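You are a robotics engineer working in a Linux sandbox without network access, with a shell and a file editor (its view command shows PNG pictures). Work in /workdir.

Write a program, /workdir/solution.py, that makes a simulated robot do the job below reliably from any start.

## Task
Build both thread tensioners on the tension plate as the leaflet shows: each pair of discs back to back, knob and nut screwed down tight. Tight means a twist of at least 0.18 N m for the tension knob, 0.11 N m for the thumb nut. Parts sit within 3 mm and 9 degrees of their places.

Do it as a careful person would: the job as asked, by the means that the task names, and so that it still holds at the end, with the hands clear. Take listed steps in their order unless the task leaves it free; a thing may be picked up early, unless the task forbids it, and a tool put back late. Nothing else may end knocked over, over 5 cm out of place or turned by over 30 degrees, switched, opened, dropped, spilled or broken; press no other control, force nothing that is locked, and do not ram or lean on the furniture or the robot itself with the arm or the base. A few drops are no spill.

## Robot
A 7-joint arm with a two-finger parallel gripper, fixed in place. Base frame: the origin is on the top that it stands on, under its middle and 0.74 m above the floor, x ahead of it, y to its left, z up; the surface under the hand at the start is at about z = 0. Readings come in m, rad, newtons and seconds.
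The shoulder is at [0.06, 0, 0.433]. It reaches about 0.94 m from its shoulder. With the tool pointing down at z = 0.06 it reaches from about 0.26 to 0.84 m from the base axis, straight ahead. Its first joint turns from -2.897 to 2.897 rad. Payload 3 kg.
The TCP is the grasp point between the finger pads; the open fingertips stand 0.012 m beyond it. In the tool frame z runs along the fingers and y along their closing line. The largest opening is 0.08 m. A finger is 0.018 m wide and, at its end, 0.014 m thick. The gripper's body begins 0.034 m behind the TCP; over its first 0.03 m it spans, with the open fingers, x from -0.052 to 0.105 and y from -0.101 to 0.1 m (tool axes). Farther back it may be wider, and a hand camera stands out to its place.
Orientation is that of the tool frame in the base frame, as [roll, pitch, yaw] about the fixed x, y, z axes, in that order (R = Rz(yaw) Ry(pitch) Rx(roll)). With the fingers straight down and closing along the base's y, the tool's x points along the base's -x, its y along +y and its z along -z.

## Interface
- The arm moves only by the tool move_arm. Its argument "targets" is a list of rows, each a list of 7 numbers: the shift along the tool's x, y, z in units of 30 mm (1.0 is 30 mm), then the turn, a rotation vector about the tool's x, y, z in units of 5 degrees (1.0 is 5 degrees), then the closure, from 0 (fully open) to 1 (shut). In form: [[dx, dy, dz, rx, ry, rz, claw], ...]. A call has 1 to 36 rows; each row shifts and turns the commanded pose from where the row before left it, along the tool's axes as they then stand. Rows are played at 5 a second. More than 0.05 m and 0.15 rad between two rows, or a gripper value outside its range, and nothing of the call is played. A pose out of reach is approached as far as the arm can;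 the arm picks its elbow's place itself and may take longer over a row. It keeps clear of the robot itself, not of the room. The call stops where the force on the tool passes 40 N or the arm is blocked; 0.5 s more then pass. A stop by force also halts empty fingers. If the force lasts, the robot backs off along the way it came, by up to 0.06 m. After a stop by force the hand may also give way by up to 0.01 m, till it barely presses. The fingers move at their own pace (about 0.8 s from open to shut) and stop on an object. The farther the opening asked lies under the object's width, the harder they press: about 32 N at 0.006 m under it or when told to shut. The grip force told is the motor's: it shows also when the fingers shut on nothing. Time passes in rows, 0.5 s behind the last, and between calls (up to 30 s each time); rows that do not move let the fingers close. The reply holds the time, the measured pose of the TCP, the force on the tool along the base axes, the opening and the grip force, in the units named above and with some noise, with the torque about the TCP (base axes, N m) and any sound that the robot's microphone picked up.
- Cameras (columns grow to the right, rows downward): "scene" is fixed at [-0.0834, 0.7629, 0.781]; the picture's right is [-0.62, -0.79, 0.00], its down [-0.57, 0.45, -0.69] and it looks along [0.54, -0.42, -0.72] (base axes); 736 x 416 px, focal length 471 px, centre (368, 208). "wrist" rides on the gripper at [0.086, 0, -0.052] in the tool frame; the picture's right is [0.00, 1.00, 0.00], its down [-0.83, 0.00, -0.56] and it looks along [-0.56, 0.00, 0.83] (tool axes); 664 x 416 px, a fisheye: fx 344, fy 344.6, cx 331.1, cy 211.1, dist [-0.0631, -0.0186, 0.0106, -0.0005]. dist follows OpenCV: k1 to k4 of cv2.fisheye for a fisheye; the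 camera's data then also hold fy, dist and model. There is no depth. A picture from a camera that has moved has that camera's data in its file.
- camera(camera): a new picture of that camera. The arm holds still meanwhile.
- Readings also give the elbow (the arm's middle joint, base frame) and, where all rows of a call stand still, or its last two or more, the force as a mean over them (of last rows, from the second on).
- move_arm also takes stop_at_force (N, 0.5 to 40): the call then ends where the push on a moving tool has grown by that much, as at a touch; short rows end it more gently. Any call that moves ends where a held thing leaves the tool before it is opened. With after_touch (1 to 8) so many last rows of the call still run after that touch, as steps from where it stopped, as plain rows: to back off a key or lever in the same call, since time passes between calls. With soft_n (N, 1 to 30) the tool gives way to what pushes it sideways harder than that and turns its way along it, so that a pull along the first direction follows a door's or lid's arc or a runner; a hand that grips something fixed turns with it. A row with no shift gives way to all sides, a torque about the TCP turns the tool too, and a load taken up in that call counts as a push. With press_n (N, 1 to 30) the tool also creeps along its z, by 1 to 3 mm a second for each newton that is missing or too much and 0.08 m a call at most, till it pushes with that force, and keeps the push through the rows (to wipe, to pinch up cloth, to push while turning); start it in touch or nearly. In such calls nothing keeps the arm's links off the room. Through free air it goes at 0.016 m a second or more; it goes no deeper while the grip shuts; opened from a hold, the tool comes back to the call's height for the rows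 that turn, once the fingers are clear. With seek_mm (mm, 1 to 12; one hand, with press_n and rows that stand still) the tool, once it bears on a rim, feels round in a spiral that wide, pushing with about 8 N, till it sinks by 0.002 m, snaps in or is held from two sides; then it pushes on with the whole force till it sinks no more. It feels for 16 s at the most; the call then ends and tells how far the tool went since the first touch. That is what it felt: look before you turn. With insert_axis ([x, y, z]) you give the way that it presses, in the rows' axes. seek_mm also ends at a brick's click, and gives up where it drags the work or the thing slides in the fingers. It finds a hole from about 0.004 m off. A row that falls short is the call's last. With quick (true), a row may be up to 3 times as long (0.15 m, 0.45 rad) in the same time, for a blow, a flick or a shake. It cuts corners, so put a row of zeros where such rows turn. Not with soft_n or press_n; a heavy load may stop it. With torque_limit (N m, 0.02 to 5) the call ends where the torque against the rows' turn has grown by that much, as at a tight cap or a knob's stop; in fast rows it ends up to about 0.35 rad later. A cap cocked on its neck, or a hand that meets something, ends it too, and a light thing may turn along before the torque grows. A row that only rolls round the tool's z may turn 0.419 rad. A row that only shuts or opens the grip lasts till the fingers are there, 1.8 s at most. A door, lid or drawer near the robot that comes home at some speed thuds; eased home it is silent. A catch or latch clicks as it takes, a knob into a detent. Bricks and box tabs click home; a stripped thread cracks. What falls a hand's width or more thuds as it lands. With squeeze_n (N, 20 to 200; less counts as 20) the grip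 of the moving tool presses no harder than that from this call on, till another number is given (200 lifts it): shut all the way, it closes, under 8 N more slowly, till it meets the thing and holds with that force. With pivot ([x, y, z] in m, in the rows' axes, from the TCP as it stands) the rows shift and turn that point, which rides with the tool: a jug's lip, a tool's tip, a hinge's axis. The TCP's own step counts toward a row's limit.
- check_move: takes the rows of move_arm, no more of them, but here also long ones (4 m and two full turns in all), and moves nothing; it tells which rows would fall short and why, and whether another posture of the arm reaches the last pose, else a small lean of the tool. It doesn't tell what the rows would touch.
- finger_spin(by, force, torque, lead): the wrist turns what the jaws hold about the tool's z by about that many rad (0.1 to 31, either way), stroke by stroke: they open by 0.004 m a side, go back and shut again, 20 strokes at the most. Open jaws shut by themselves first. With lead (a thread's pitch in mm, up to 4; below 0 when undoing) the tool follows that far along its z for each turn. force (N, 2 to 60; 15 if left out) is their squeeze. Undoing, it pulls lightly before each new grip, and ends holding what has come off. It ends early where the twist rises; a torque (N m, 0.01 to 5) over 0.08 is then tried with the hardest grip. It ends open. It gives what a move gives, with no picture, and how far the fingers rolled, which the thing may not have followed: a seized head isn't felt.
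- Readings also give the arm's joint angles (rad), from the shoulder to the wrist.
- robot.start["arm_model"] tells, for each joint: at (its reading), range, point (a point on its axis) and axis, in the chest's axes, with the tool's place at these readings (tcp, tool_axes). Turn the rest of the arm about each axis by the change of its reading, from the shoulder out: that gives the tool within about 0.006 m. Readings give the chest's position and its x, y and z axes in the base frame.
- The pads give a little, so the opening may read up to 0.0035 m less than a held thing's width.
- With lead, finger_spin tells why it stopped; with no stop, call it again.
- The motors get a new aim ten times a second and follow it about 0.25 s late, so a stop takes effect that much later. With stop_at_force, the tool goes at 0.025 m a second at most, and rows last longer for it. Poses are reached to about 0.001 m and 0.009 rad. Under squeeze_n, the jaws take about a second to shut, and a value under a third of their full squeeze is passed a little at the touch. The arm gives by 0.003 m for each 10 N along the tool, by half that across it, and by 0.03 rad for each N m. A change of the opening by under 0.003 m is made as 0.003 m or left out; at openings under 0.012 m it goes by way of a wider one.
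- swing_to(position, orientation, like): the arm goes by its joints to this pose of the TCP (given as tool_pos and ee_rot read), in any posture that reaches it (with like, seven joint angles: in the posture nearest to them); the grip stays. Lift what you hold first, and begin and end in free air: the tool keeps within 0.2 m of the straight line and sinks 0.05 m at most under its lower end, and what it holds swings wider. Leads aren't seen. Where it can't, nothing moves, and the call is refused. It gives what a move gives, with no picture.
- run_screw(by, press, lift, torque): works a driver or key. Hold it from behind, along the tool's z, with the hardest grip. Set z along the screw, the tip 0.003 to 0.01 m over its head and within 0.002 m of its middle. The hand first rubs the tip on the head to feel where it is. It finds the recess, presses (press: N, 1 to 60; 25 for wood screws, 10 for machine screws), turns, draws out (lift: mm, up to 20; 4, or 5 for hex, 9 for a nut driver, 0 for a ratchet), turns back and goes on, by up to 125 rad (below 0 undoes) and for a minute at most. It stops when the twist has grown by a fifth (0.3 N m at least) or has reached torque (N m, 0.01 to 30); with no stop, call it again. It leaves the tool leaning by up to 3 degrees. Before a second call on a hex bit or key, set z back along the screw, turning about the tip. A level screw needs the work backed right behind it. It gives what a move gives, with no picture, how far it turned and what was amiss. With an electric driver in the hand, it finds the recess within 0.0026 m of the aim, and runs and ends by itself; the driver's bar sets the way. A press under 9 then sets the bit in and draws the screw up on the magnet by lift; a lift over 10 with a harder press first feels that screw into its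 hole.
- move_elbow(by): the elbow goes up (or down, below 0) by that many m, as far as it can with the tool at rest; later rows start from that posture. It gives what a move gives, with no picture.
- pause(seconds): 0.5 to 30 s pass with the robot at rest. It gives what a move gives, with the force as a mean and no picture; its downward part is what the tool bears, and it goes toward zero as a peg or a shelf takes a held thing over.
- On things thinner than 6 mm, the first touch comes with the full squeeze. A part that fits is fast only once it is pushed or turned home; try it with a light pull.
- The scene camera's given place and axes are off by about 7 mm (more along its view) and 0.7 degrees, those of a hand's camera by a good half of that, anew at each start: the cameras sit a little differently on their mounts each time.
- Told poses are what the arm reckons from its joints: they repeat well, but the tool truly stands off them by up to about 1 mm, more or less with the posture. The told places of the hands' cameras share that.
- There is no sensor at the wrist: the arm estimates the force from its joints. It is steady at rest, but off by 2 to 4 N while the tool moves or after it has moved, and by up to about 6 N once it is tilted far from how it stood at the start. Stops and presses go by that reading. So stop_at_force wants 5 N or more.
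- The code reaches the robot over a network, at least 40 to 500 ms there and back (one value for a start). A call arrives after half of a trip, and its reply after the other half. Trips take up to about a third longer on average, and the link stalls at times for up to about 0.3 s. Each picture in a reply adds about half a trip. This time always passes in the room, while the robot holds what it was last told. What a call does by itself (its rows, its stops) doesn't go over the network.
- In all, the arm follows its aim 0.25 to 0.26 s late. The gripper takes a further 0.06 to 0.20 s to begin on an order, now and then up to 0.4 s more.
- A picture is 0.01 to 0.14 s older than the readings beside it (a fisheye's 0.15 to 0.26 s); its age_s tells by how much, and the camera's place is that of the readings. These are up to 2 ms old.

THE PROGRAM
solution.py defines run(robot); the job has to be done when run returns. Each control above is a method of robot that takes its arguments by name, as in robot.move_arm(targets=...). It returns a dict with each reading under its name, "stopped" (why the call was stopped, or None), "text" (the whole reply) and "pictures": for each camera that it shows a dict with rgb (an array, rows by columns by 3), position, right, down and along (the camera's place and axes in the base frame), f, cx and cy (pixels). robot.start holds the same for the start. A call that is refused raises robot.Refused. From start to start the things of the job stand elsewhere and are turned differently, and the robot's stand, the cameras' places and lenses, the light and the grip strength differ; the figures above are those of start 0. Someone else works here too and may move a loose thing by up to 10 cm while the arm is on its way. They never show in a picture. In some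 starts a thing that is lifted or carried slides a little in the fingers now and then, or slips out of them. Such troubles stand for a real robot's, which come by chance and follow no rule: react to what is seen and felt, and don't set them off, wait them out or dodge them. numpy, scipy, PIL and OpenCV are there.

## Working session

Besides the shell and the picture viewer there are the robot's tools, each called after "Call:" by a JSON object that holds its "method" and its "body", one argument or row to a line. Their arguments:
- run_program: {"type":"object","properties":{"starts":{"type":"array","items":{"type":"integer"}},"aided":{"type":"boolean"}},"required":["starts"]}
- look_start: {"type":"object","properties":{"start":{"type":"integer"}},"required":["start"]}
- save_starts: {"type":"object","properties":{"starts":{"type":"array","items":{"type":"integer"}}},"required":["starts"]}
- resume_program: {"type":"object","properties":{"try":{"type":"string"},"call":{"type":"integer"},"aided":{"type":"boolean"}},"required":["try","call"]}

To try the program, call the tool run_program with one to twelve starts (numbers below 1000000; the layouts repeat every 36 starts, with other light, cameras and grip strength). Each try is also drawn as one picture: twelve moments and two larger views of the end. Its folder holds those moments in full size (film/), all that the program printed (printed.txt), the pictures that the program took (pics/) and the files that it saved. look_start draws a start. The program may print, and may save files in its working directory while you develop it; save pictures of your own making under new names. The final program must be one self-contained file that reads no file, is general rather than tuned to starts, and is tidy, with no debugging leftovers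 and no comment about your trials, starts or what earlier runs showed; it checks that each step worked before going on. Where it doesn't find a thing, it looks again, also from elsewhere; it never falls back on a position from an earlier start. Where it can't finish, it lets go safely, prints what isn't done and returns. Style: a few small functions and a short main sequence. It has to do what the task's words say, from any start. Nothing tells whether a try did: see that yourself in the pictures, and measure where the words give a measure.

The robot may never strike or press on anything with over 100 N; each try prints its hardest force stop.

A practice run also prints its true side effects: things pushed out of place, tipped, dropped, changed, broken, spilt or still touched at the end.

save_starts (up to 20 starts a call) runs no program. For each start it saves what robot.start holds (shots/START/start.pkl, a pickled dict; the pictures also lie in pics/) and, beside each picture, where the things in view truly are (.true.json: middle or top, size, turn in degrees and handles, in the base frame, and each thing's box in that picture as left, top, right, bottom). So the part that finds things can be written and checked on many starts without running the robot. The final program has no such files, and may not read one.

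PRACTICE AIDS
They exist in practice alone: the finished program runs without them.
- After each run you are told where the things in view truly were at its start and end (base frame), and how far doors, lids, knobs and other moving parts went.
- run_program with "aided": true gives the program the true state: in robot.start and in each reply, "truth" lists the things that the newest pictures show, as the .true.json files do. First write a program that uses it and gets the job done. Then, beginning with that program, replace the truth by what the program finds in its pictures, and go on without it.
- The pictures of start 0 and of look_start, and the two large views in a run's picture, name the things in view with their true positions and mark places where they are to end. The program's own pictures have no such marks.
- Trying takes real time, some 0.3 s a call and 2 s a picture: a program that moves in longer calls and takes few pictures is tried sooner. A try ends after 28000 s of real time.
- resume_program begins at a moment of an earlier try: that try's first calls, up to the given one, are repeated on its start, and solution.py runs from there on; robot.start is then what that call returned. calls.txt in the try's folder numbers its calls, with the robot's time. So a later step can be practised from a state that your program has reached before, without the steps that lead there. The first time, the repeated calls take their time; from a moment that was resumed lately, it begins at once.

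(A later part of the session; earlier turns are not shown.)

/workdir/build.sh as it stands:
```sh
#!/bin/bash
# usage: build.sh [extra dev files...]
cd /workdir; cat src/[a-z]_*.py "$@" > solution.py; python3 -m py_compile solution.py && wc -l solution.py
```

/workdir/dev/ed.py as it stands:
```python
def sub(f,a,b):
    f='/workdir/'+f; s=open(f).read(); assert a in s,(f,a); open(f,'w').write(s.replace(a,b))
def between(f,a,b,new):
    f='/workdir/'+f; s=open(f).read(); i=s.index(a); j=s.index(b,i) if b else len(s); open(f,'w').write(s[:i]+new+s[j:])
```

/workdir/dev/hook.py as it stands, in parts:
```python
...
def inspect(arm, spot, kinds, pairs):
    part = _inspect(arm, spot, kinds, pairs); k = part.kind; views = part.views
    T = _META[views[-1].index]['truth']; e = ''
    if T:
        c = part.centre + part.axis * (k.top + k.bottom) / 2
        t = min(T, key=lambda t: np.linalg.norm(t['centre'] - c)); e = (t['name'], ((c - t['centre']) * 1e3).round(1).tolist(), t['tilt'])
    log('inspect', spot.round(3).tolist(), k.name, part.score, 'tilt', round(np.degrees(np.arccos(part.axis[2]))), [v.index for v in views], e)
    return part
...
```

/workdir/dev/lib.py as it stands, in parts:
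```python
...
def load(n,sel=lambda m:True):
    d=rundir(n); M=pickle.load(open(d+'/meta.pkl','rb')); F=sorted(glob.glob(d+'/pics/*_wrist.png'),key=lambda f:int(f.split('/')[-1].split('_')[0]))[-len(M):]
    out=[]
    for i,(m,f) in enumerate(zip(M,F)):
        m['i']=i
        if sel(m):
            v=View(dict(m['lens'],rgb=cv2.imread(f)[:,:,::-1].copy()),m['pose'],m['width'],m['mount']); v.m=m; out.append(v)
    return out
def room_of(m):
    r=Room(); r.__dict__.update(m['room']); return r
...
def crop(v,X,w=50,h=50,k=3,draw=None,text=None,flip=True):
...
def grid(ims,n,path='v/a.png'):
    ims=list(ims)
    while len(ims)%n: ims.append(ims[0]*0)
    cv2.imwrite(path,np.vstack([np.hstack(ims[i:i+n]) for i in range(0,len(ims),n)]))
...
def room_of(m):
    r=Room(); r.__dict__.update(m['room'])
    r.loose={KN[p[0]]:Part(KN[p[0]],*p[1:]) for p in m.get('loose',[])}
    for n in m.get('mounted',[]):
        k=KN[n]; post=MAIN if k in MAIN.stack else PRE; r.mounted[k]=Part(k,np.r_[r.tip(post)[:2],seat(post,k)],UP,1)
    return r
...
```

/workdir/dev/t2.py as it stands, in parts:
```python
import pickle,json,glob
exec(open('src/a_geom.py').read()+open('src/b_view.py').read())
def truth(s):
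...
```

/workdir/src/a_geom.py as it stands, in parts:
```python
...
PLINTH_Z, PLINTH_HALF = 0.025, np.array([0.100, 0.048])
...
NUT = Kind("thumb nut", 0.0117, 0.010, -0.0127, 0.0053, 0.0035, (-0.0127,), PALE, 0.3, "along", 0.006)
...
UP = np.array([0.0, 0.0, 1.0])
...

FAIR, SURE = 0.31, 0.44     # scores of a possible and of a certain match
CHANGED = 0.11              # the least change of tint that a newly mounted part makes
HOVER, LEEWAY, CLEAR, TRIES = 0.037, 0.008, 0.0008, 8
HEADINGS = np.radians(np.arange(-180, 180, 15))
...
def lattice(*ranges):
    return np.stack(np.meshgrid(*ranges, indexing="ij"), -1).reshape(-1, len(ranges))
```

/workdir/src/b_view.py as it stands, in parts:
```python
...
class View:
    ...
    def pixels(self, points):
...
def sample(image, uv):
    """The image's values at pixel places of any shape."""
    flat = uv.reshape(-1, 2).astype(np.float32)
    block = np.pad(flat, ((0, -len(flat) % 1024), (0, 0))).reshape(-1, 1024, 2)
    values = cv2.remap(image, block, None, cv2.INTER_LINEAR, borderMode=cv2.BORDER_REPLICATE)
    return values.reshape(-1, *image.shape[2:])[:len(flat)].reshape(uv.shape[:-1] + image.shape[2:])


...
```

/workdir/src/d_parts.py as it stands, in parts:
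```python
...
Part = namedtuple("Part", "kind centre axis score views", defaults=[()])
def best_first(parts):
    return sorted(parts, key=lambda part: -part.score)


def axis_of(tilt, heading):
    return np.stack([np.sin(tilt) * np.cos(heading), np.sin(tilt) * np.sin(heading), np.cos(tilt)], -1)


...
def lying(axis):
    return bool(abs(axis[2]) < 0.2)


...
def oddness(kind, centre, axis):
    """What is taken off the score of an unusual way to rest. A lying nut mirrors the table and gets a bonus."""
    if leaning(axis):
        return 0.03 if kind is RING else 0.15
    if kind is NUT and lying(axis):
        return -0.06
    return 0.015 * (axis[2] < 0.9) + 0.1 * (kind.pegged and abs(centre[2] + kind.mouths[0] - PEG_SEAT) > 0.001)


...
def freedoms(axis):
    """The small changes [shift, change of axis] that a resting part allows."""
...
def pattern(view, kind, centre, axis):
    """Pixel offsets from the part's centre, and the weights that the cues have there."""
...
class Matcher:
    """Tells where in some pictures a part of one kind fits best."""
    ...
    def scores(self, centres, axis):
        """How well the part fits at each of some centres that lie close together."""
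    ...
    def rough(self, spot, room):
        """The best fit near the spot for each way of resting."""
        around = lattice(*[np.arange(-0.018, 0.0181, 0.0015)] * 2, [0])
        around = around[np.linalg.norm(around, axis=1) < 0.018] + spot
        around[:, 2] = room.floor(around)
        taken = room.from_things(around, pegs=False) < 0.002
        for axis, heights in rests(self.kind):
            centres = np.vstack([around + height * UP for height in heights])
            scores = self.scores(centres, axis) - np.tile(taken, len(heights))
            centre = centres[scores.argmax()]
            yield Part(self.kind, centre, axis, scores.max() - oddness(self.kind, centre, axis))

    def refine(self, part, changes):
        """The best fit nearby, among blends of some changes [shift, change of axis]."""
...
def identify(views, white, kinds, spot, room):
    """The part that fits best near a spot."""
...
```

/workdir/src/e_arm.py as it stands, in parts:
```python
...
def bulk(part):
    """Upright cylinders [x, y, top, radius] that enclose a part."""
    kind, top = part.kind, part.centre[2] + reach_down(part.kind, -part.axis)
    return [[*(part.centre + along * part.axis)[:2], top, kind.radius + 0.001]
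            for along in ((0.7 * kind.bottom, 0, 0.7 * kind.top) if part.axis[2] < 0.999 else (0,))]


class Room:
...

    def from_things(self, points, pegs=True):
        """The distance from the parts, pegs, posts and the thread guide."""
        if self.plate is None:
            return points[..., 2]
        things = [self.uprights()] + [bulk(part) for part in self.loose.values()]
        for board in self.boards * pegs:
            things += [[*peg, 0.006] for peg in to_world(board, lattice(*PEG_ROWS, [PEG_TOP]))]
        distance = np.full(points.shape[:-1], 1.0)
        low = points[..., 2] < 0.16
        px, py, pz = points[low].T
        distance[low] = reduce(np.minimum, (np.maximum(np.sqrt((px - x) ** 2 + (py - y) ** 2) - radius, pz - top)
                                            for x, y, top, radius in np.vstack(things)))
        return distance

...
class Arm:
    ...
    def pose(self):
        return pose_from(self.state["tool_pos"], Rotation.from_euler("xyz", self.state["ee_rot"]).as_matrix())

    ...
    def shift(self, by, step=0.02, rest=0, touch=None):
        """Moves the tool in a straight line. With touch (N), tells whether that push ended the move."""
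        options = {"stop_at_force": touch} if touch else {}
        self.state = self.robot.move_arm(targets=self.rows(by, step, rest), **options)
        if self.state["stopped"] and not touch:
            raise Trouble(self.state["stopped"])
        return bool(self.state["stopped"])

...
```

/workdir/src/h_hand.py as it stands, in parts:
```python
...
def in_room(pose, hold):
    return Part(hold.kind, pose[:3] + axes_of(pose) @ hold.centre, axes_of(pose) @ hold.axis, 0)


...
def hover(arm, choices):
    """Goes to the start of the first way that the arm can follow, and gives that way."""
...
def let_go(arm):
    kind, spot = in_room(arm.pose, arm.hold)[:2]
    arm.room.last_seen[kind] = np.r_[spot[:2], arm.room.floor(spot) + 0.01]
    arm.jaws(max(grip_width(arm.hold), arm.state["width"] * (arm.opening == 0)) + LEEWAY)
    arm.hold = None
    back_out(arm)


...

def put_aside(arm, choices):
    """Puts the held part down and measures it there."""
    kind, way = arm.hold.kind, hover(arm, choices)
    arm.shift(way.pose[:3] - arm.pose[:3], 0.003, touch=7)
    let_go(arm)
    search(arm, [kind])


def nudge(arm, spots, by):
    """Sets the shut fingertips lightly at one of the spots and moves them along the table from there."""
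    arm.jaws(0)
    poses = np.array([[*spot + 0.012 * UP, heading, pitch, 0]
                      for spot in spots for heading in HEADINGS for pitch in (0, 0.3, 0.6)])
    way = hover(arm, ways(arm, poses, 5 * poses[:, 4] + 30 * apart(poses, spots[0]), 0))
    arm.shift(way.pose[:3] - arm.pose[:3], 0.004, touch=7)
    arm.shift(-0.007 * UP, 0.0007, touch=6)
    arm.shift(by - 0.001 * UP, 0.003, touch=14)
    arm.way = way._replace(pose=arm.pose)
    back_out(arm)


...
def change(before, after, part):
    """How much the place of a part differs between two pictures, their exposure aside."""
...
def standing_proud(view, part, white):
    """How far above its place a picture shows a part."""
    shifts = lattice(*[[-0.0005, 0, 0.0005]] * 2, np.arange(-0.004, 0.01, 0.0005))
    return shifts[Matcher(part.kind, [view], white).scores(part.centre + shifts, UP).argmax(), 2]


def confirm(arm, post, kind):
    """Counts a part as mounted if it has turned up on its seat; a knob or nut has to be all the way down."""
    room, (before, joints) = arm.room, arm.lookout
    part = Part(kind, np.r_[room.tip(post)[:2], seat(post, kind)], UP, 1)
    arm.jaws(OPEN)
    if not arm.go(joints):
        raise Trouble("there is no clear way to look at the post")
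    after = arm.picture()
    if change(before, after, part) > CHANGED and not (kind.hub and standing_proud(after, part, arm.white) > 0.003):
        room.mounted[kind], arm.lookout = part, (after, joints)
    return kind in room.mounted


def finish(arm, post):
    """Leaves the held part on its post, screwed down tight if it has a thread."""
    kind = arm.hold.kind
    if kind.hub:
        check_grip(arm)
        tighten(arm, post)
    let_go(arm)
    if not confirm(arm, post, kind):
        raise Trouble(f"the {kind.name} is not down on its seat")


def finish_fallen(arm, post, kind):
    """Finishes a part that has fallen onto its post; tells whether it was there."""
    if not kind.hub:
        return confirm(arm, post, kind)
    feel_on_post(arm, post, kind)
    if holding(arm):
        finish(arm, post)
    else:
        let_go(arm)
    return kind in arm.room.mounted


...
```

```bash
cd /workdir && export OMP_NUM_THREADS=1 && sed -n '24,30p;103,110p' runs/031_start73/log.txt | sed 's/  */ /g' | cut -c1-190; grep "inspect.*('thumb nut'" runs/031_start73/log.txt | sed 's/  */ /g' | cut -c1-150; cat > dev/t47.py <<'E'
from lib import *
ims=[]
for idx in ((41,42,43,44),(52,53,54,55),(78,79,81,82)):
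    for v in load('31:73',lambda m:m['i'] in idx):
        t=[t for t in v.m['truth'] if t['name']=='thumb nut'][0]; ims.append(crop(v,t['centre'],75,75,2,text=f"{v.m['i']} {t['centre']}"))
grid(ims,4)
E
timeout 100 python3 dev/t47.py
```

```text
 175 321 advance thumb nut False
 175 321 plan layings [ 714.69 -317.73 11.85] [1. 0.09 0.04]
 181 338 again [ 0.42 -0.17 0.12] 0.38 0.37 51
 190 350 hold [-0.8 0. 6.26] [-1. -0. 0.02] 0.0235 40.9 [ 0.71 -0.32 0.02 0.09 -0.04 -0. ]
 190 350 ASIDE thumb nut
 209 382 inspect [0.476, -0.085, 0.01] thumb nut 0.42 tilt 90 [52, 53, 54, 55] ('thumb nut', [1.7, 1.0, -0.1], 94)
 212 389 advance felt washer True
 486 865 advance thumb nut True
 492 873 inspect [0.476, -0.085, 0.01] thumb nut 0.2 tilt 82 [78, 79] ('thumb nut', [10.5, 12.8, -0.8], 94)
 492 873 plan standings [475.26 -83.97 11.91] [ 0.96 -0.27 -0. ]
 498 886 again [-0.77 0.04 0.26] 0.43 0.42 80
 507 899 hold [-2.97 0. 8.04] [-0.62 -0. -0.78] 0.0235 40.9 [ 0.48 -0.09 0.02 -0.27 0.94 0. ]
 507 899 ASIDE thumb nut
 522 929 inspect [0.33, -0.265, 0.038] thumb nut 0.3 tilt 92 [81, 82] ('thumb nut', [-13.8, 17.0, 2.9], 0)
 522 929 overview
 154 277 inspect [0.714, -0.317, 0.012] thumb nut 0.37 tilt 88 [41, 42, 43, 44] ('thumb nut', [2.0, 0.9, -0.3], 94)
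 209 382 inspect [0.476, -0.085, 0.01] thumb nut 0.42 tilt 90 [52, 53, 54, 55] ('thumb nut', [1.7, 1.0, -0.1], 94)
 492 873 inspect [0.476, -0.085, 0.01] thumb nut 0.2 tilt 82 [78, 79] ('thumb nut', [10.5, 12.8, -0.8], 94)
 522 929 inspect [0.33, -0.265, 0.038] thumb nut 0.3 tilt 92 [81, 82] ('thumb nut', [-13.8, 17.0, 2.9], 0)
 886 1615 inspect [0.33, -0.265, 0.038] thumb nut 0.29 tilt 0 [188, 189, 190, 191] ('thumb nut', [0.4, 0.5, -0.1], 0)
```

View /workdir/v/a.png

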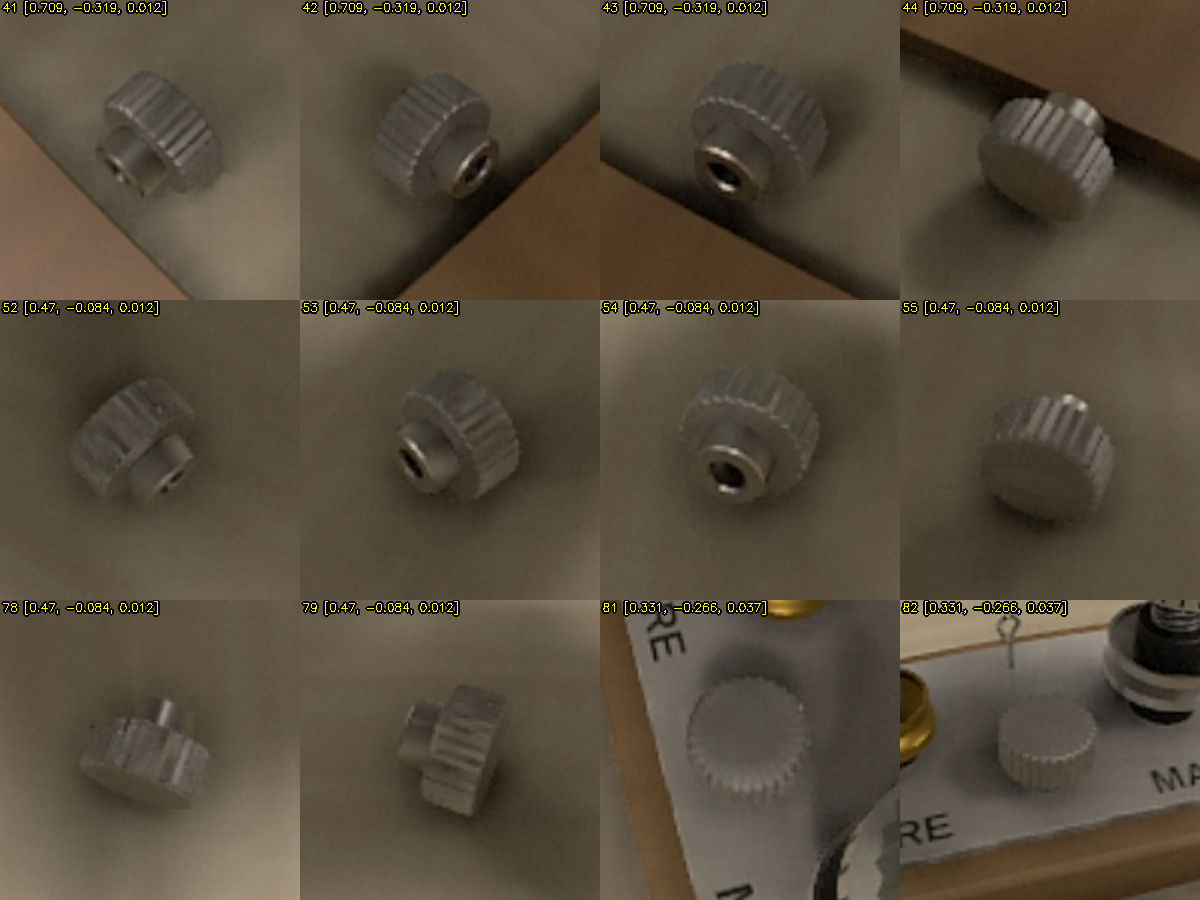

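```bash
cd /workdir && export OMP_NUM_THREADS=1 && grep -H "inspect.*('thumb nut'.*9[0-9])" runs/0{1[6-9],2,3}*/log.txt | sed 's/  */ /g' | cut -c1-170; cat > dev/t48.py <<'E'
from lib import *
def true_nut(v):
    t=[t for t in v.m['truth'] if t['name']=='thumb nut'][0]; return t
def best_true(V):
    t=true_nut(V[0]); M=Matcher(NUT,V,V[0].m['white']); c=np.array(t['centre'])
    A=[UP] if t['tilt']<10 else axis_of(*np.radians(lattice([90],np.arange(0,360,10))).T)
    P=best_first(Part(NUT,c+a*.0037,a,M.scores((c+a*.0037)[None],a)[0]) for a in A)[0]
    return M.refine(P,freedoms(P.axis))
if __name__=='__main__':
  for idx in ((41,42),(43,44),(52,53),(54,55),(78,79),(81,82),(81,),(82,),(188,189),(190,191)):
    V=load('31:73',lambda m:m['i'] in idx); p=best_true(V); M=Matcher(NUT,V,V[0].m['white']); parts=0
    for v,l in zip(V,M.layers):
        o,w=pattern(v,NUT,p.centre,p.axis); parts=parts+(sample(l,v.pixels(p.centre)+o)*w).sum(0)/len(V)
    room=room_of(V[0].m); room.loose.pop(NUT,None); q=identify(V,V[0].m['white'],[NUT],p.centre,room)
    print(idx,p.centre,p.axis.round(2),round(p.score,2),'hue',parts[:2].sum().round(2),'edge',parts[2:4].sum().round(2),'alike',parts[4].round(2),'| id',round(q.score,2),((q.centre-p.centre)*1e3).round(1))
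E
timeout 300 python3 dev/t48.py
```

```text
runs/017_start1/log.txt: 134 193 inspect [0.713, -0.317, 0.012] thumb nut 0.3 tilt 0 [36, 37, 38, 39] ('thumb nut', [2.4, 0.6, -2.8], 94)
runs/017_start1/log.txt: 134 193 inspect [0.7, -0.327, 0.012] thumb nut 0.27 tilt 180 [36, 37] ('thumb nut', [2.5, 1.1, 5.1], 94)
runs/017_start1/log.txt: 140 205 inspect [0.668, -0.375, 0.018] thumb nut -0.0533 tilt 0 [40, 41] ('thumb nut', [-47.4, -41.0, 5.0], 94)
runs/017_start1/log.txt: 159 247 inspect [0.712, -0.329, 0.012] thumb nut 0.29 tilt 0 [36, 37, 46, 47] ('thumb nut', [2.6, 0.8, -2.8], 94)
runs/017_start1/log.txt: 165 260 inspect [0.701, -0.315, 0.012] thumb nut 0.32 tilt 0 [36, 37] ('thumb nut', [2.4, 1.1, -2.9], 94)
runs/017_start1/log.txt: 183 293 inspect [0.686, -0.403, 0.012] thumb nut 0.0489 tilt 90 [40, 41] ('thumb nut', [-3.3, -82.1, -0.4], 94)
runs/017_start1/log.txt: 199 331 inspect [0.698, -0.339, 0.012] thumb nut 0.25 tilt 92 [36, 37] ('thumb nut', [0.6, -0.8, 7.8], 94)
runs/017_start1/log.txt: 239 431 inspect [0.713, -0.305, 0.012] thumb nut 0.3 tilt 0 [36, 37, 70, 71] ('thumb nut', [2.6, 0.8, -2.8], 94)
runs/017_start1/log.txt: 239 431 inspect [0.694, -0.393, 0.012] thumb nut 0.0479 tilt 88 [40, 41] ('thumb nut', [-8.1, -66.1, -0.4], 94)
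runs/017_start1/log.txt: 275 496 inspect [0.7, -0.329, 0.012] thumb nut 0.28 tilt 180 [82, 83] ('thumb nut', [2.6, 0.6, 5.0], 94)
runs/017_start1/log.txt: 289 525 inspect [0.694, -0.395, 0.012] thumb nut 0.0234 tilt 90 [86, 87] ('thumb nut', [-1.0, -59.6, -0.3], 94)
runs/017_start1/log.txt: 301 548 inspect [0.695, -0.317, 0.012] thumb nut 0.29 tilt 180 [82, 83] ('thumb nut', [2.7, 0.7, 5.0], 94)
runs/017_start1/log.txt: 301 548 inspect [0.72, -0.331, 0.012] thumb nut 0.29 tilt 0 [82, 83] ('thumb nut', [2.8, 0.5, -2.9], 94)
runs/017_start1/log.txt: 307 563 inspect [0.696, -0.383, 0.012] thumb nut 0.0289 tilt 88 [86, 87] ('thumb nut', [-0.7, -59.2, -0.5], 94)
runs/017_start1/log.txt: 313 574 inspect [0.668, -0.373, 0.018] thumb nut -0.0182 tilt 88 [86, 87] ('thumb nut', [-33.8, -51.1, 7.6], 94)
runs/017_start1/log.txt: 313 574 inspect [0.713, -0.313, 0.012] thumb nut 0.28 tilt 0 [82, 83] ('thumb nut', [4.2, 0.2, -3.0], 94)
runs/017_start1/log.txt: 341 634 inspect [0.687, -0.269, 0.018] thumb nut -0.0091 tilt 91 [102, 103] ('thumb nut', [-4.6, 40.5, -0.2], 94)
runs/017_start1/log.txt: 376 712 inspect [0.676, -0.357, 0.018] thumb nut 0.11 tilt 82 [82, 83] ('thumb nut', [-17.3, -34.5, 7.1], 94)
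runs/017_start1/log.txt: 414 796 inspect [0.676, -0.345, 0.018] thumb nut 0.0966 tilt 98 [82, 83] ('thumb nut', [-9.6, -22.5, 8.3], 94)
runs/017_start1/log.txt: 428 825 inspect [0.699, -0.305, 0.012] thumb nut 0.26 tilt 90 [82, 83] ('thumb nut', [3.9, 3.3, 7.7], 94)
runs/017_start1/log.txt: 759 1323 inspect [0.709, -0.317, 0.012] thumb nut 0.31 tilt 0 [176, 177] ('thumb nut', [2.7, 0.7, -2.9], 94)
runs/017_start1/log.txt: 759 1323 inspect [0.718, -0.329, 0.012] thumb nut 0.31 tilt 82 [176, 177] ('thumb nut', [1.8, 0.9, -0.7], 94)
runs/017_start1/log.txt: 780 1363 inspect [0.668, -0.373, 0.018] thumb nut -0.0546 tilt 92 [182, 183] ('thumb nut', [-28.8, -41.4, 7.9], 94)
runs/017_start1/log.txt: 786 1373 inspect [0.697, -0.315, 0.012] thumb nut 0.31 tilt 0 [176, 177] ('thumb nut', [3.0, 0.7, -2.9], 94)
runs/017_start1/log.txt: 786 1373 inspect [0.706, -0.329, 0.012] thumb nut 0.31 tilt 0 [176, 177] ('thumb nut', [2.8, 0.7, -2.9], 94)
runs/017_start1/log.txt: 786 1373 inspect [0.721, -0.317, 0.012] thumb nut 0.31 tilt 0 [176, 177] ('thumb nut', [2.8, 0.6, -3.0], 94)
runs/018_start1/log.txt: 136 204 inspect [0.711, -0.316, 0.012] thumb nut 0.39 tilt 94 [37, 38, 39, 40] ('thumb nut', [-0.5, 0.6, 0.3], 94)
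runs/018_start1/log.txt: 142 214 inspect [0.669, -0.376, 0.018] thumb nut 0.0999 tilt 90 [41, 42] ('thumb nut', [-46.0, -47.7, 7.7], 94)
runs/018_start1/log.txt: 142 214 inspect [0.699, -0.326, 0.012] thumb nut 0.17 tilt 91 [37, 38] ('thumb nut', [-1.0, -17.6, -0.3], 94)
runs/018_start1/log.txt: 176 269 inspect [0.525, -0.035, 0.01] thumb nut 0.3 tilt 93 [45, 46, 47, 48] ('thumb nut', [0.0, 1.2, 0.1], 94)
runs/018_start1/log.txt: 224 350 inspect [0.523, -0.031, 0.012] thumb nut 0.31 tilt 92 [60, 61, 62, 63] ('thumb nut', [0.5, 0.9, 0.0], 94)
runs/018_start1/log.txt: 230 365 inspect [0.513, -0.043, 0.012] thumb nut 0.3 tilt 91 [60, 61, 64, 65] ('thumb nut', [0.5, 1.0, -0.0], 94)
runs/018_start1/log.txt: 236 380 inspect [0.529, -0.047, 0.012] thumb nut 0.31 tilt 92 [60, 61, 66, 67] ('thumb nut', [0.5, 1.2, -0.0], 94)
runs/018_start1/log.txt: 304 486 inspect [0.527, -0.031, 0.012] thumb nut 0.35 tilt 93 [84, 85, 86, 87] ('thumb nut', [0.3, 0.5, 0.1], 94)
runs/018_start1/log.txt: 322 515 inspect [0.517, -0.043, 0.012] thumb nut 0.15 tilt 90 [84, 85] ('thumb nut', [6.5, -12.7, -0.4], 94)
runs/018_start1/log.txt: 615 929 inspect [0.525, -0.035, 0.01] thumb nut 0.19 tilt 89 [131, 132] ('thumb nut', [5.6, 12.0, -0.4], 94)
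runs/031_start73/log.txt: 154 277 inspect [0.714, -0.317, 0.012] thumb nut 0.37 tilt 88 [41, 42, 43, 44] ('thumb nut', [2.0, 0.9, -0.3], 94)
runs/031_start73/log.txt: 209 382 inspect [0.476, -0.085, 0.01] thumb nut 0.42 tilt 90 [52, 53, 54, 55] ('thumb nut', [1.7, 1.0, -0.1], 94)
runs/031_start73/log.txt: 492 873 inspect [0.476, -0.085, 0.01] thumb nut 0.2 tilt 82 [78, 79] ('thumb nut', [10.5, 12.8, -0.8], 94)
(41, 42) [ 0.7144 -0.3196  0.012 ] [ 1.   -0.01 -0.01] 0.41 hue 0.08 edge 0.16 alike 0.12 | id 0.42 [ 0.4  1.8 -0.2]
(43, 44) [ 0.7122 -0.3176  0.0121] [ 1.   -0.   -0.01] 0.34 hue 0.03 edge 0.16 alike 0.09 | id 0.33 [-0.1  0.  -0.2]
(52, 53) [ 0.4751 -0.084   0.012 ] [ 0.96 -0.27 -0.  ] 0.5 hue 0.12 edge 0.19 alike 0.14 | id 0.5 [ 0.1  0.1 -0.2]
(54, 55) [ 0.4743 -0.0837  0.0123] [ 0.96 -0.27 -0.05] 0.37 hue 0.06 edge 0.19 alike 0.08 | id 0.34 [ 0.8 -0.  -0.2]
(78, 79) [ 0.4731 -0.0834  0.0122] [ 0.94 -0.31 -0.13] 0.48 hue 0.13 edge 0.18 alike 0.13 | id 0.47 [ 0.1  0.2 -0.4]
(81, 82) [ 0.3309 -0.2645  0.0408] [0. 0. 1.] 0.29 hue 0.06 edge 0.17 alike 0.05 | id 0.3 [-13.8  11.8  -1. ]
(81,) [ 0.3311 -0.2645  0.0407] [0. 0. 1.] 0.21 hue 0.02 edge 0.16 alike 0.03 | id 0.43 [ 8.7 12.  -1. ]
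(82,) [ 0.3307 -0.2649  0.0406] [0. 0. 1.] 0.37 hue 0.1 edge 0.19 alike 0.08 | id 0.37 [0.  0.1 0.1]
(188, 189) [ 0.3319 -0.2657  0.0407] [0. 0. 1.] 0.35 hue 0.03 edge 0.27 alike 0.05 | id 0.35 [-0. -0.  0.]
(190, 191) [ 0.3312 -0.2653  0.0407] [0. 0. 1.] 0.24 hue 0.01 edge 0.19 alike 0.04 | id 0.26 [ 0.1  6.6 -1. ]
```

```bash
cd /workdir && export OMP_NUM_THREADS=1 && python3 - <<'E'
import sys; sys.path.insert(0,'dev')
from ed import *
f='src/e_arm.py'
sub(f,'''    def from_things(self, points, pegs=True):
        """The distance from the parts, pegs, posts and the thread guide."""''','''    def from_things(self, points, pegs=True, least_score=-1):
        """The distance from the parts, pegs, posts and the thread guide."""''')
sub(f,'[bulk(part) for part in self.loose.values()]','[bulk(part) for part in self.loose.values() if part.score > least_score]')
f='src/d_parts.py'
sub(f,'room.from_things(around, pegs=False)','room.from_things(around, pegs=False, least_score=SURE)')
sub(f,'''    if kind is NUT and lying(axis):
        return -0.06''','''    if kind is NUT and lying(axis) and centre[2] < PLINTH_Z:
        return -0.08''')
f='src/h_hand.py'
between(f,'def put_aside','def nudge','''def put_aside(arm, choices):
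    """Puts the held part down and measures it there; it has most likely stayed as it was left."""
    way = hover(arm, choices)
    left = in_room(way.pose, arm.hold)
    arm.shift(way.pose[:3] - arm.pose[:3], 0.003, touch=7)
    let_go(arm)
    found = inspect(arm, left.centre, [left.kind], [])
    stayed = Matcher(left.kind, found.views, arm.white).refine(left, freedoms(left.axis))
    part = best_first([found, stayed._replace(score=stayed.score + 0.1, views=found.views)])[0]
    if part.score > FAIR:
        arm.room.loose[part.kind] = part


''')
sub(f,'def confirm(arm, post, kind):','def confirm(arm, post, kind, least_change):')
sub(f,'if change(before, after, part) > CHANGED and not (kind.hub and standing_proud(after, part, arm.white) > 0.003):','''proud = kind.hub and standing_proud(after, part, arm.white) > 0.003
    if change(before, after, part) > least_change and not proud:''')
sub(f,'    if not confirm(arm, post, kind):','    if not confirm(arm, post, kind, FAIR_CHANGE):')
sub(f,'return confirm(arm, post, kind)','return confirm(arm, post, kind, SURE_CHANGE)')
between('src/a_geom.py','FAIR, SURE = ','HOVER, LEEWAY','''FAIR, SURE = 0.31, 0.44                 # scores of a possible and of a certain match
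FAIR_CHANGE, SURE_CHANGE = 0.08, 0.14   # the same for the change of tint that a newly mounted part makes
''')
E
cat > dev/t49.py <<'E'
from t48 import *
for idx in ((81,82),(188,189),(188,189,190,191)):
    V=load('31:73',lambda m:m['i'] in idx); w=V[0].m['white']; room=room_of(V[0].m)
    for off in ([0,0,0],[.001,-.001,0],[-.0015,.001,0]):
        left=Part(NUT,np.array([.330,-.265,.0412])+off,UP,0)
        q=identify(V,w,[NUT],left.centre,room); s=Matcher(NUT,V,w).refine(left,freedoms(UP)); print(idx,q.centre,round(q.score,2),s.centre,round(s.score,2))
E
timeout 300 python3 dev/t49.py; sed -n '/^def look_again/,/^def take/p' src/h_hand.py
```

```text
(81, 82) [ 0.3309 -0.2645  0.0408] 0.29 [ 0.3308 -0.2644  0.0412] 0.29
(81, 82) [ 0.3309 -0.2645  0.0408] 0.29 [ 0.3308 -0.2645  0.0411] 0.29
(81, 82) [ 0.3309 -0.2645  0.0407] 0.29 [ 0.3308 -0.2644  0.0412] 0.29
(188, 189) [ 0.3319 -0.2657  0.0407] 0.35 [ 0.3321 -0.266   0.0412] 0.34
(188, 189) [ 0.3319 -0.2657  0.0407] 0.35 [ 0.3321 -0.266   0.0412] 0.35
(188, 189) [ 0.3319 -0.2656  0.0407] 0.35 [ 0.332  -0.2659  0.0412] 0.33
(188, 189, 190, 191) [ 0.3315 -0.2654  0.0406] 0.29 [ 0.3316 -0.2655  0.0411] 0.27
(188, 189, 190, 191) [ 0.3315 -0.2655  0.0406] 0.29 [ 0.3317 -0.2656  0.0411] 0.28
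(188, 189, 190, 191) [ 0.3314 -0.2655  0.0406] 0.29 [ 0.3315 -0.2654  0.0411] 0.26
def look_again(arm, part):
    """The part as measured with one more picture, if it has not been moved."""
    view = arm.picture()
    if not well_seen(view, arm.room, part.centre + part.kind.radius * lattice([-0.5, 0.5], [-0.5, 0.5], [0])).all():
        return part
    now = Matcher(part.kind, [view], arm.white).refine(part, freedoms(part.axis)[:2])
    if now.score < 0.45 * part.score or apart(now.centre, part.centre) > 0.003:
        raise Trouble(f"the {part.kind.name} is no longer where it was")
    return Matcher(part.kind, [*part.views, view], arm.white).refine(part, freedoms(part.axis))


def take(arm, choices, part):
```

```bash
cd /workdir && python3 - <<'E'
import sys; sys.path.insert(0,'dev')
from ed import *
sub('src/h_hand.py','now.score < 0.45 * part.score','now.score < 0.6 * part.score - 0.11')
E
./build.sh dev/hook.py
```

```text
1637 solution.py
```

Call:
{"method": "run_program", "body": {
  "starts": [109,75,76,77,80,81,82,101],
  "aided": true
}}

```text
start 109: the program ran to its end; ended at 1165 s after 639 calls; force stops 0; side effects: none; picture: runs/032_start109/film.png
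truly, at the start (base frame, m): large tension disc middle [0.183, -0.22, 0.017], turned -144.0 degrees; large tension disc middle [0.525, -0.296, 0.021], turned 179.0 degrees; pressure collar middle [0.086, -0.204, 0.023], turned -144.0 degrees; large coil spring middle [0.507, -0.18, 0.008], turned -4.0 degrees; small tension disc middle [0.593, -0.366, 0.017], turned 179.0 degrees; small tension disc middle [0.142, -0.164, 0.021], turned -144.0 degrees; small coil spring middle [0.431, -0.235, 0.012], turned -92.0 degrees; thumb nut middle [0.709, -0.319, 0.012], turned -112.0 degrees; peg board middle [0.593, -0.331, 0.012], turned 179.0 degrees
truly, at the end (base frame, m): large tension disc middle [0.29, -0.284, 0.044], turned -144.0 degrees; large tension disc middle [0.291, -0.285, 0.05], turned 164.0 degrees; pressure collar middle [0.29, -0.285, 0.054], turned -101.0 degrees; scale ring middle [0.29, -0.285, 0.08], turned 110.0 degrees; small tension disc middle [0.37, -0.285, 0.039], turned 75.0 degrees; small tension disc middle [0.37, -0.286, 0.045], turned -88.0 degrees; small coil spring middle [0.37, -0.286, 0.056], turned -78.0 degrees; tension knob middle [0.29, -0.285, 0.097], turned -33.0 degrees; thumb nut middle [0.37, -0.285, 0.077], turned -126.0 degrees; peg board middle [0.593, -0.331, 0.012], turned 179.0 degrees; leaflet middle [0.427, -0.57, 0.133], turned -171.0 degrees; peg board middle [0.106, -0.232, 0.012], turned -144.0 degrees
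 170    292 ASIDE thumb nut
 245    395 POKE lower large disc [-0.56 -0.54 -0.4 ] 0.0344
 312    474 POKE pressure collar [-0.45 -0.19 -0.22] 0.0192
 343    512 POKE large spring [ 0.05 -0.25 -1.14] 0.0133
 376    552 POKE scale ring [-0.21 -0.61 -1.04] 0.0329
 524    838 ASIDE thumb nut
 557    894 ASIDE thumb nut
 594    958 ASIDE thumb nut
Both tensioners are built and tight.
cpu 143 wall 1264 sim 1165.4 calls 639 pics 88

start 75: the program ran to its end; ended at 877 s after 478 calls; force stops 0; side effects: none; picture: runs/032_start75/film.png
truly, at the start (base frame, m): felt washer middle [0.332, -0.166, 0.021], turned -133.0 degrees; large tension disc middle [0.425, -0.064, 0.017], turned -133.0 degrees; large tension disc middle [0.599, 0.282, 0.021], turned -101.0 degrees; pressure collar middle [0.327, -0.067, 0.023], turned -133.0 degrees; large coil spring middle [0.469, 0.248, 0.008], turned 114.0 degrees; scale ring middle [0.231, -0.206, 0.006], turned 77.0 degrees; small tension disc middle [0.681, 0.336, 0.017], turned -101.0 degrees; small tension disc middle [0.374, -0.017, 0.021], turned -133.0 degrees; small coil spring middle [0.692, 0.172, 0.012], turned 146.0 degrees; tension knob middle [0.341, 0.159, 0.011], turned -146.0 degrees; thumb nut middle [0.788, 0.256, 0.009], turned -1.0 degrees; leaflet middle [0.685, -0.141, 0.133], turned -135.0 degrees; peg board middle [0.353, -0.091, 0.012], turned -133.0 degrees
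truly, at the end (base frame, m): large tension disc middle [0.478, 0.074, 0.044], turned -118.0 degrees; large tension disc middle [0.478, 0.074, 0.05], turned -147.0 degrees; pressure collar middle [0.478, 0.074, 0.054], turned -102.0 degrees; scale ring middle [0.478, 0.074, 0.08], turned -169.0 degrees; small tension disc middle [0.534, 0.13, 0.039], turned 138.0 degrees; small tension disc middle [0.534, 0.131, 0.045], turned -118.0 degrees; small coil spring middle [0.534, 0.131, 0.056], turned 130.0 degrees; tension knob middle [0.477, 0.074, 0.097], turned 162.0 degrees; thumb nut middle [0.534, 0.131, 0.077], turned 13.0 degrees; peg board middle [0.647, 0.343, 0.012], turned -101.0 degrees; leaflet middle [0.685, -0.141, 0.133], turned -135.0 degrees; peg board middle [0.353, -0.091, 0.012], turned -133.0 degrees
Setback with the scale ring: the held thing left the tool; the commanded pose is now the measured one
Both tensioners are built and tight.
cpu 86 wall 1003 sim 877.4 calls 478 pics 71

start 76: the program ran to its end; ended at 970 s after 536 calls; force stops 0; side effects: none; picture: runs/032_start76/film.png
truly, at the start (base frame, m): felt washer middle [0.275, 0.227, 0.021], turned -162.0 degrees; large tension disc middle [0.406, 0.269, 0.017], turned -162.0 degrees; large tension disc middle [0.654, 0.194, 0.021], turned 180.0 degrees; pressure collar middle [0.319, 0.315, 0.023], turned -162.0 degrees; large coil spring middle [0.825, 0.282, 0.008], turned 78.0 degrees; scale ring middle [0.234, 0.171, 0.006], turned -122.0 degrees; small tension disc middle [0.723, 0.124, 0.017], turned 180.0 degrees; small tension disc middle [0.385, 0.336, 0.021], turned -162.0 degrees; small coil spring middle [0.591, 0.214, 0.012], turned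 -166.0 degrees; tension knob middle [0.18, 0.095, 0.011], turned 33.0 degrees; thumb nut middle [0.667, 0.307, 0.009], turned -56.0 degrees; leaflet middle [0.544, -0.019, 0.133], turned 180.0 degrees; peg board middle [0.723, 0.159, 0.012], turned 180.0 degrees
truly, at the end (base frame, m): large tension disc middle [0.441, 0.165, 0.044], turned -165.0 degrees; large tension disc middle [0.44, 0.165, 0.05], turned -165.0 degrees; pressure collar middle [0.441, 0.165, 0.054], turned 168.0 degrees; scale ring middle [0.44, 0.165, 0.08], turned -122.0 degrees; small tension disc middle [0.52, 0.164, 0.039], turned -75.0 degrees; small tension disc middle [0.52, 0.164, 0.045], turned -165.0 degrees; small coil spring middle [0.52, 0.165, 0.056], turned -150.0 degrees; tension knob middle [0.44, 0.165, 0.097], turned 56.0 degrees; thumb nut middle [0.52, 0.165, 0.077], turned -2.0 degrees; leaflet middle [0.544, -0.019, 0.133], turned 180.0 degrees; peg board middle [0.723, 0.159, 0.012], turned 180.0 degrees; peg board middle [0.33, 0.281, 0.012], turned -162.0 degrees
 210    336 ASIDE tension knob
Both tensioners are built and tight.
cpu 102 wall 1098 sim 970.3 calls 536 pics 89

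start 77: the program ran to its end; ended at 926 s after 466 calls; force stops 0; side effects: none; picture: runs/032_start77/film.png
truly, at the start (base frame, m): felt washer middle [0.229, -0.099, 0.021], turned -148.0 degrees; large tension disc middle [0.346, -0.025, 0.017], turned -148.0 degrees; large tension disc middle [0.573, 0.335, 0.021], turned -144.0 degrees; pressure collar middle [0.25, -0.003, 0.023], turned -148.0 degrees; large coil spring middle [0.809, 0.32, 0.008], turned -31.0 degrees; scale ring middle [0.335, -0.075, 0.012], turned -79.0 degrees; small tension disc middle [0.67, 0.319, 0.017], turned -144.0 degrees; small tension disc middle [0.309, 0.034, 0.021], turned -148.0 degrees; small coil spring middle [0.79, 0.226, 0.012], turned 53.0 degrees; tension knob middle [0.328, -0.263, 0.011], turned 79.0 degrees; thumb nut middle [0.511, 0.202, 0.009], turned 112.0 degrees; peg board middle [0.65, 0.347, 0.012], turned -144.0 degrees
truly, at the end (base frame, m): large tension disc middle [0.478, 0.074, 0.05], turned -174.0 degrees; scale ring middle [0.478, 0.074, 0.08], turned -36.0 degrees; small tension disc middle [0.533, 0.131, 0.039], turned -99.0 degrees; small tension disc middle [0.533, 0.131, 0.045], turned 167.0 degrees; small coil spring middle [0.534, 0.131, 0.056], turned 8.0 degrees; tension knob middle [0.477, 0.074, 0.097], turned 57.0 degrees; thumb nut middle [0.534, 0.131, 0.077], turned 140.0 degrees; leaflet middle [0.624, -0.167, 0.133], turned -136.0 degrees; peg board middle [0.65, 0.347, 0.012], turned -144.0 degrees; peg board middle [0.269, -0.032, 0.012], turned -148.0 degrees
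 187    314 POKE lower large disc [-0.65 -0.48  0.24] 0.0342
Both tensioners are built and tight.
cpu 79 wall 1054 sim 926.2 calls 466 pics 65

start 80: the program ran to its end; ended at 870 s after 457 calls; force stops 0; side effects: none; picture: runs/032_start80/film.png
truly, at the start (base frame, m): felt washer middle [0.001, -0.304, 0.021], turned 143.0 degrees; large tension disc middle [0.111, -0.387, 0.017], turned 143.0 degrees; large tension disc middle [0.199, -0.645, 0.021], turned 133.0 degrees; pressure collar middle [0.098, -0.289, 0.023], turned 143.0 degrees; large coil spring middle [0.22, -0.748, 0.015], turned 84.0 degrees; scale ring middle [-0.002, -0.432, 0.008], turned 149.0 degrees; small tension disc middle [0.196, -0.743, 0.017], turned 133.0 degrees; small tension disc middle [0.153, -0.331, 0.021], turned 143.0 degrees; small coil spring middle [0.368, -0.643, 0.012], turned 23.0 degrees; tension knob middle [-0.129, -0.322, 0.011], turned 14.0 degrees; thumb nut middle [0.079, -0.627, 0.009], turned -41.0 degrees; peg board middle [0.077, -0.317, 0.012], turned 143.0 degrees
truly, at the end (base frame, m): large tension disc middle [0.074, -0.477, 0.044], turned 128.0 degrees; large tension disc middle [0.074, -0.477, 0.05], turned 84.0 degrees; scale ring middle [0.074, -0.478, 0.08], turned 169.0 degrees; small tension disc middle [0.131, -0.534, 0.039], turned 178.0 degrees; small tension disc middle [0.131, -0.534, 0.045], turned 172.0 degrees; small coil spring middle [0.131, -0.534, 0.056], turned -21.0 degrees; tension knob middle [0.074, -0.477, 0.097], turned -8.0 degrees; thumb nut middle [0.131, -0.534, 0.077], turned 173.0 degrees; leaflet middle [-0.113, -0.679, 0.133], turned 133.0 degrees; peg board middle [0.221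, -0.719, 0.012], turned 133.0 degrees; peg board middle [0.077, -0.317, 0.012], turned 143.0 degrees
Both tensioners are built and tight.
cpu 90 wall 975 sim 870.0 calls 457 pics 69

start 81: the program ran to its end; ended at 888 s after 468 calls; force stops 0; side effects: none; picture: runs/032_start81/film.png
truly, at the start (base frame, m): felt washer middle [0.264, -0.102, 0.021], turned -134.0 degrees; large tension disc middle [0.359, -0.002, 0.017], turned -134.0 degrees; large tension disc middle [0.566, 0.284, 0.021], turned -135.0 degrees; pressure collar middle [0.261, -0.004, 0.023], turned -134.0 degrees; large coil spring middle [0.474, 0.33, 0.008], turned 3.0 degrees; scale ring middle [0.326, 0.185, 0.006], turned -90.0 degrees; small tension disc middle [0.665, 0.283, 0.017], turned -135.0 degrees; small tension disc middle [0.309, 0.046, 0.021], turned -134.0 degrees; small coil spring middle [0.578, 0.215, 0.012], turned 131.0 degrees; tension knob middle [0.409, -0.093, 0.011], turned 156.0 degrees; thumb nut middle [0.805, 0.374, 0.009], turned -1.0 degrees; leaflet middle [0.679, 0.048, 0.133], turned -144.0 degrees; peg board middle [0.286, -0.028, 0.012], turned -134.0 degrees
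truly, at the end (base frame, m): large tension disc middle [0.442, 0.11, 0.044], turned -89.0 degrees; large tension disc middle [0.441, 0.109, 0.05], turned -120.0 degrees; pressure collar middle [0.442, 0.109, 0.054], turned -136.0 degrees; scale ring middle [0.442, 0.109, 0.08], turned -119.0 degrees; small tension disc middle [0.499, 0.166, 0.039], turned 180.0 degrees; small tension disc middle [0.498, 0.166, 0.045], turned -135.0 degrees; small coil spring middle [0.498, 0.166, 0.056], turned 132.0 degrees; tension knob middle [0.442, 0.11, 0.097], turned -165.0 degrees; thumb nut middle [0.499, 0.166, 0.077], turned -99.0 degrees; leaflet middle [0.679, 0.048, 0.133], turned -144.0 degrees; peg board middle [0.64, 0.308, 0.012], turned -135.0 degrees; peg board middle [0.286, -0.028, 0.012], turned -134.0 degrees
 149    232 ASIDE thumb nut
Both tensioners are built and tight.
cpu 91 wall 996 sim 888.0 calls 468 pics 66

start 82: the program ran to its end; ended at 924 s after 455 calls; force stops 0; side effects: none; picture: runs/032_start82/film.png
truly, at the start (base frame, m): felt washer middle [0.305, -0.148, 0.021], turned -135.0 degrees; large tension disc middle [0.402, -0.05, 0.017], turned -135.0 degrees; large tension disc middle [0.61, 0.253, 0.021], turned -145.0 degrees; pressure collar middle [0.304, -0.049, 0.023], turned -135.0 degrees; large coil spring middle [0.466, 0.248, 0.008], turned 0.0 degrees; scale ring middle [0.315, -0.244, 0.006], turned 17.0 degrees; small tension disc middle [0.707, 0.236, 0.017], turned -145.0 degrees; small tension disc middle [0.353, -0.001, 0.021], turned -135.0 degrees; small coil spring middle [0.733, 0.251, 0.014], turned 133.0 degrees; tension knob middle [0.282, 0.098, 0.011], turned 90.0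 degrees; thumb nut middle [0.555, 0.451, 0.009], turned 34.0 degrees
truly, at the end (base frame, m): large tension disc middle [0.477, 0.074, 0.044], turned -135.0 degrees; large tension disc middle [0.478, 0.075, 0.05], turned -146.0 degrees; pressure collar middle [0.477, 0.074, 0.054], turned -120.0 degrees; scale ring middle [0.477, 0.074, 0.08], turned 17.0 degrees; small tension disc middle [0.534, 0.131, 0.039], turned -100.0 degrees; small tension disc middle [0.533, 0.131, 0.045], turned -90.0 degrees; small coil spring middle [0.533, 0.131, 0.056], turned -145.0 degrees; tension knob middle [0.477, 0.074, 0.097], turned -143.0 degrees; thumb nut middle [0.534, 0.131, 0.077], turned 22.0 degrees; leaflet middle [0.714, -0.064, 0.133], turned -125.0 degrees; peg board middle [0.687, 0.264, 0.012], turned -145.0 degrees; peg board middle [0.329, -0.074, 0.012], turned -135.0 degrees
 377    638 ASIDE small spring
Both tensioners are built and tight.
cpu 94 wall 1082 sim 923.6 calls 455 pics 68

start 101: the program ran to its end; ended at 998 s after 445 calls; force stops 0; side effects: none; picture: runs/032_start101/film.png
truly, at the start (base frame, m): felt washer middle [0.286, 0.251, 0.021], turned -172.0 degrees; large tension disc middle [0.423, 0.269, 0.017], turned -172.0 degrees; large tension disc middle [0.685, 0.187, 0.021], turned 175.0 degrees; pressure collar middle [0.345, 0.329, 0.023], turned -172.0 degrees; large coil spring middle [0.656, 0.143, 0.016], turned 117.0 degrees; scale ring middle [0.434, 0.291, 0.021], turned 24.0 degrees; small tension disc middle [0.748, 0.112, 0.017], turned 175.0 degrees; small tension disc middle [0.414, 0.338, 0.021], turned -172.0 degrees; small coil spring middle [0.793, 0.295, 0.012], turned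 -168.0 degrees; tension knob middle [0.382, 0.097, 0.011], turned 101.0 degrees; thumb nut middle [0.781, 0.153, 0.017], turned -167.0 degrees; peg board middle [0.35, 0.295, 0.012], turned -172.0 degrees
truly, at the end (base frame, m): large tension disc middle [0.44, 0.165, 0.044], turned 173.0 degrees; large tension disc middle [0.44, 0.165, 0.05], turned -140.0 degrees; pressure collar middle [0.44, 0.165, 0.054], turned -172.0 degrees; scale ring middle [0.439, 0.165, 0.08], turned 30.0 degrees; small tension disc middle [0.52, 0.165, 0.039], turned -140.0 degrees; small tension disc middle [0.52, 0.165, 0.045], turned 143.0 degrees; small coil spring middle [0.52, 0.165, 0.056], turned -154.0 degrees; tension knob middle [0.44, 0.165, 0.097], turned 94.0 degrees; thumb nut middle [0.52, 0.165, 0.077], turned -111.0 degrees; peg board middle [0.35, 0.295, 0.012], turned -172.0 degrees; leaflet middle [0.47, -0.111, 0.133], turned 170.0 degrees; peg board middle [0.751, 0.147, 0.012], turned 175.0 degrees
 130    252 ASIDE scale ring
Both tensioners are built and tight.
cpu 78 wall 1054 sim 997.9 calls 445 pics 63
```

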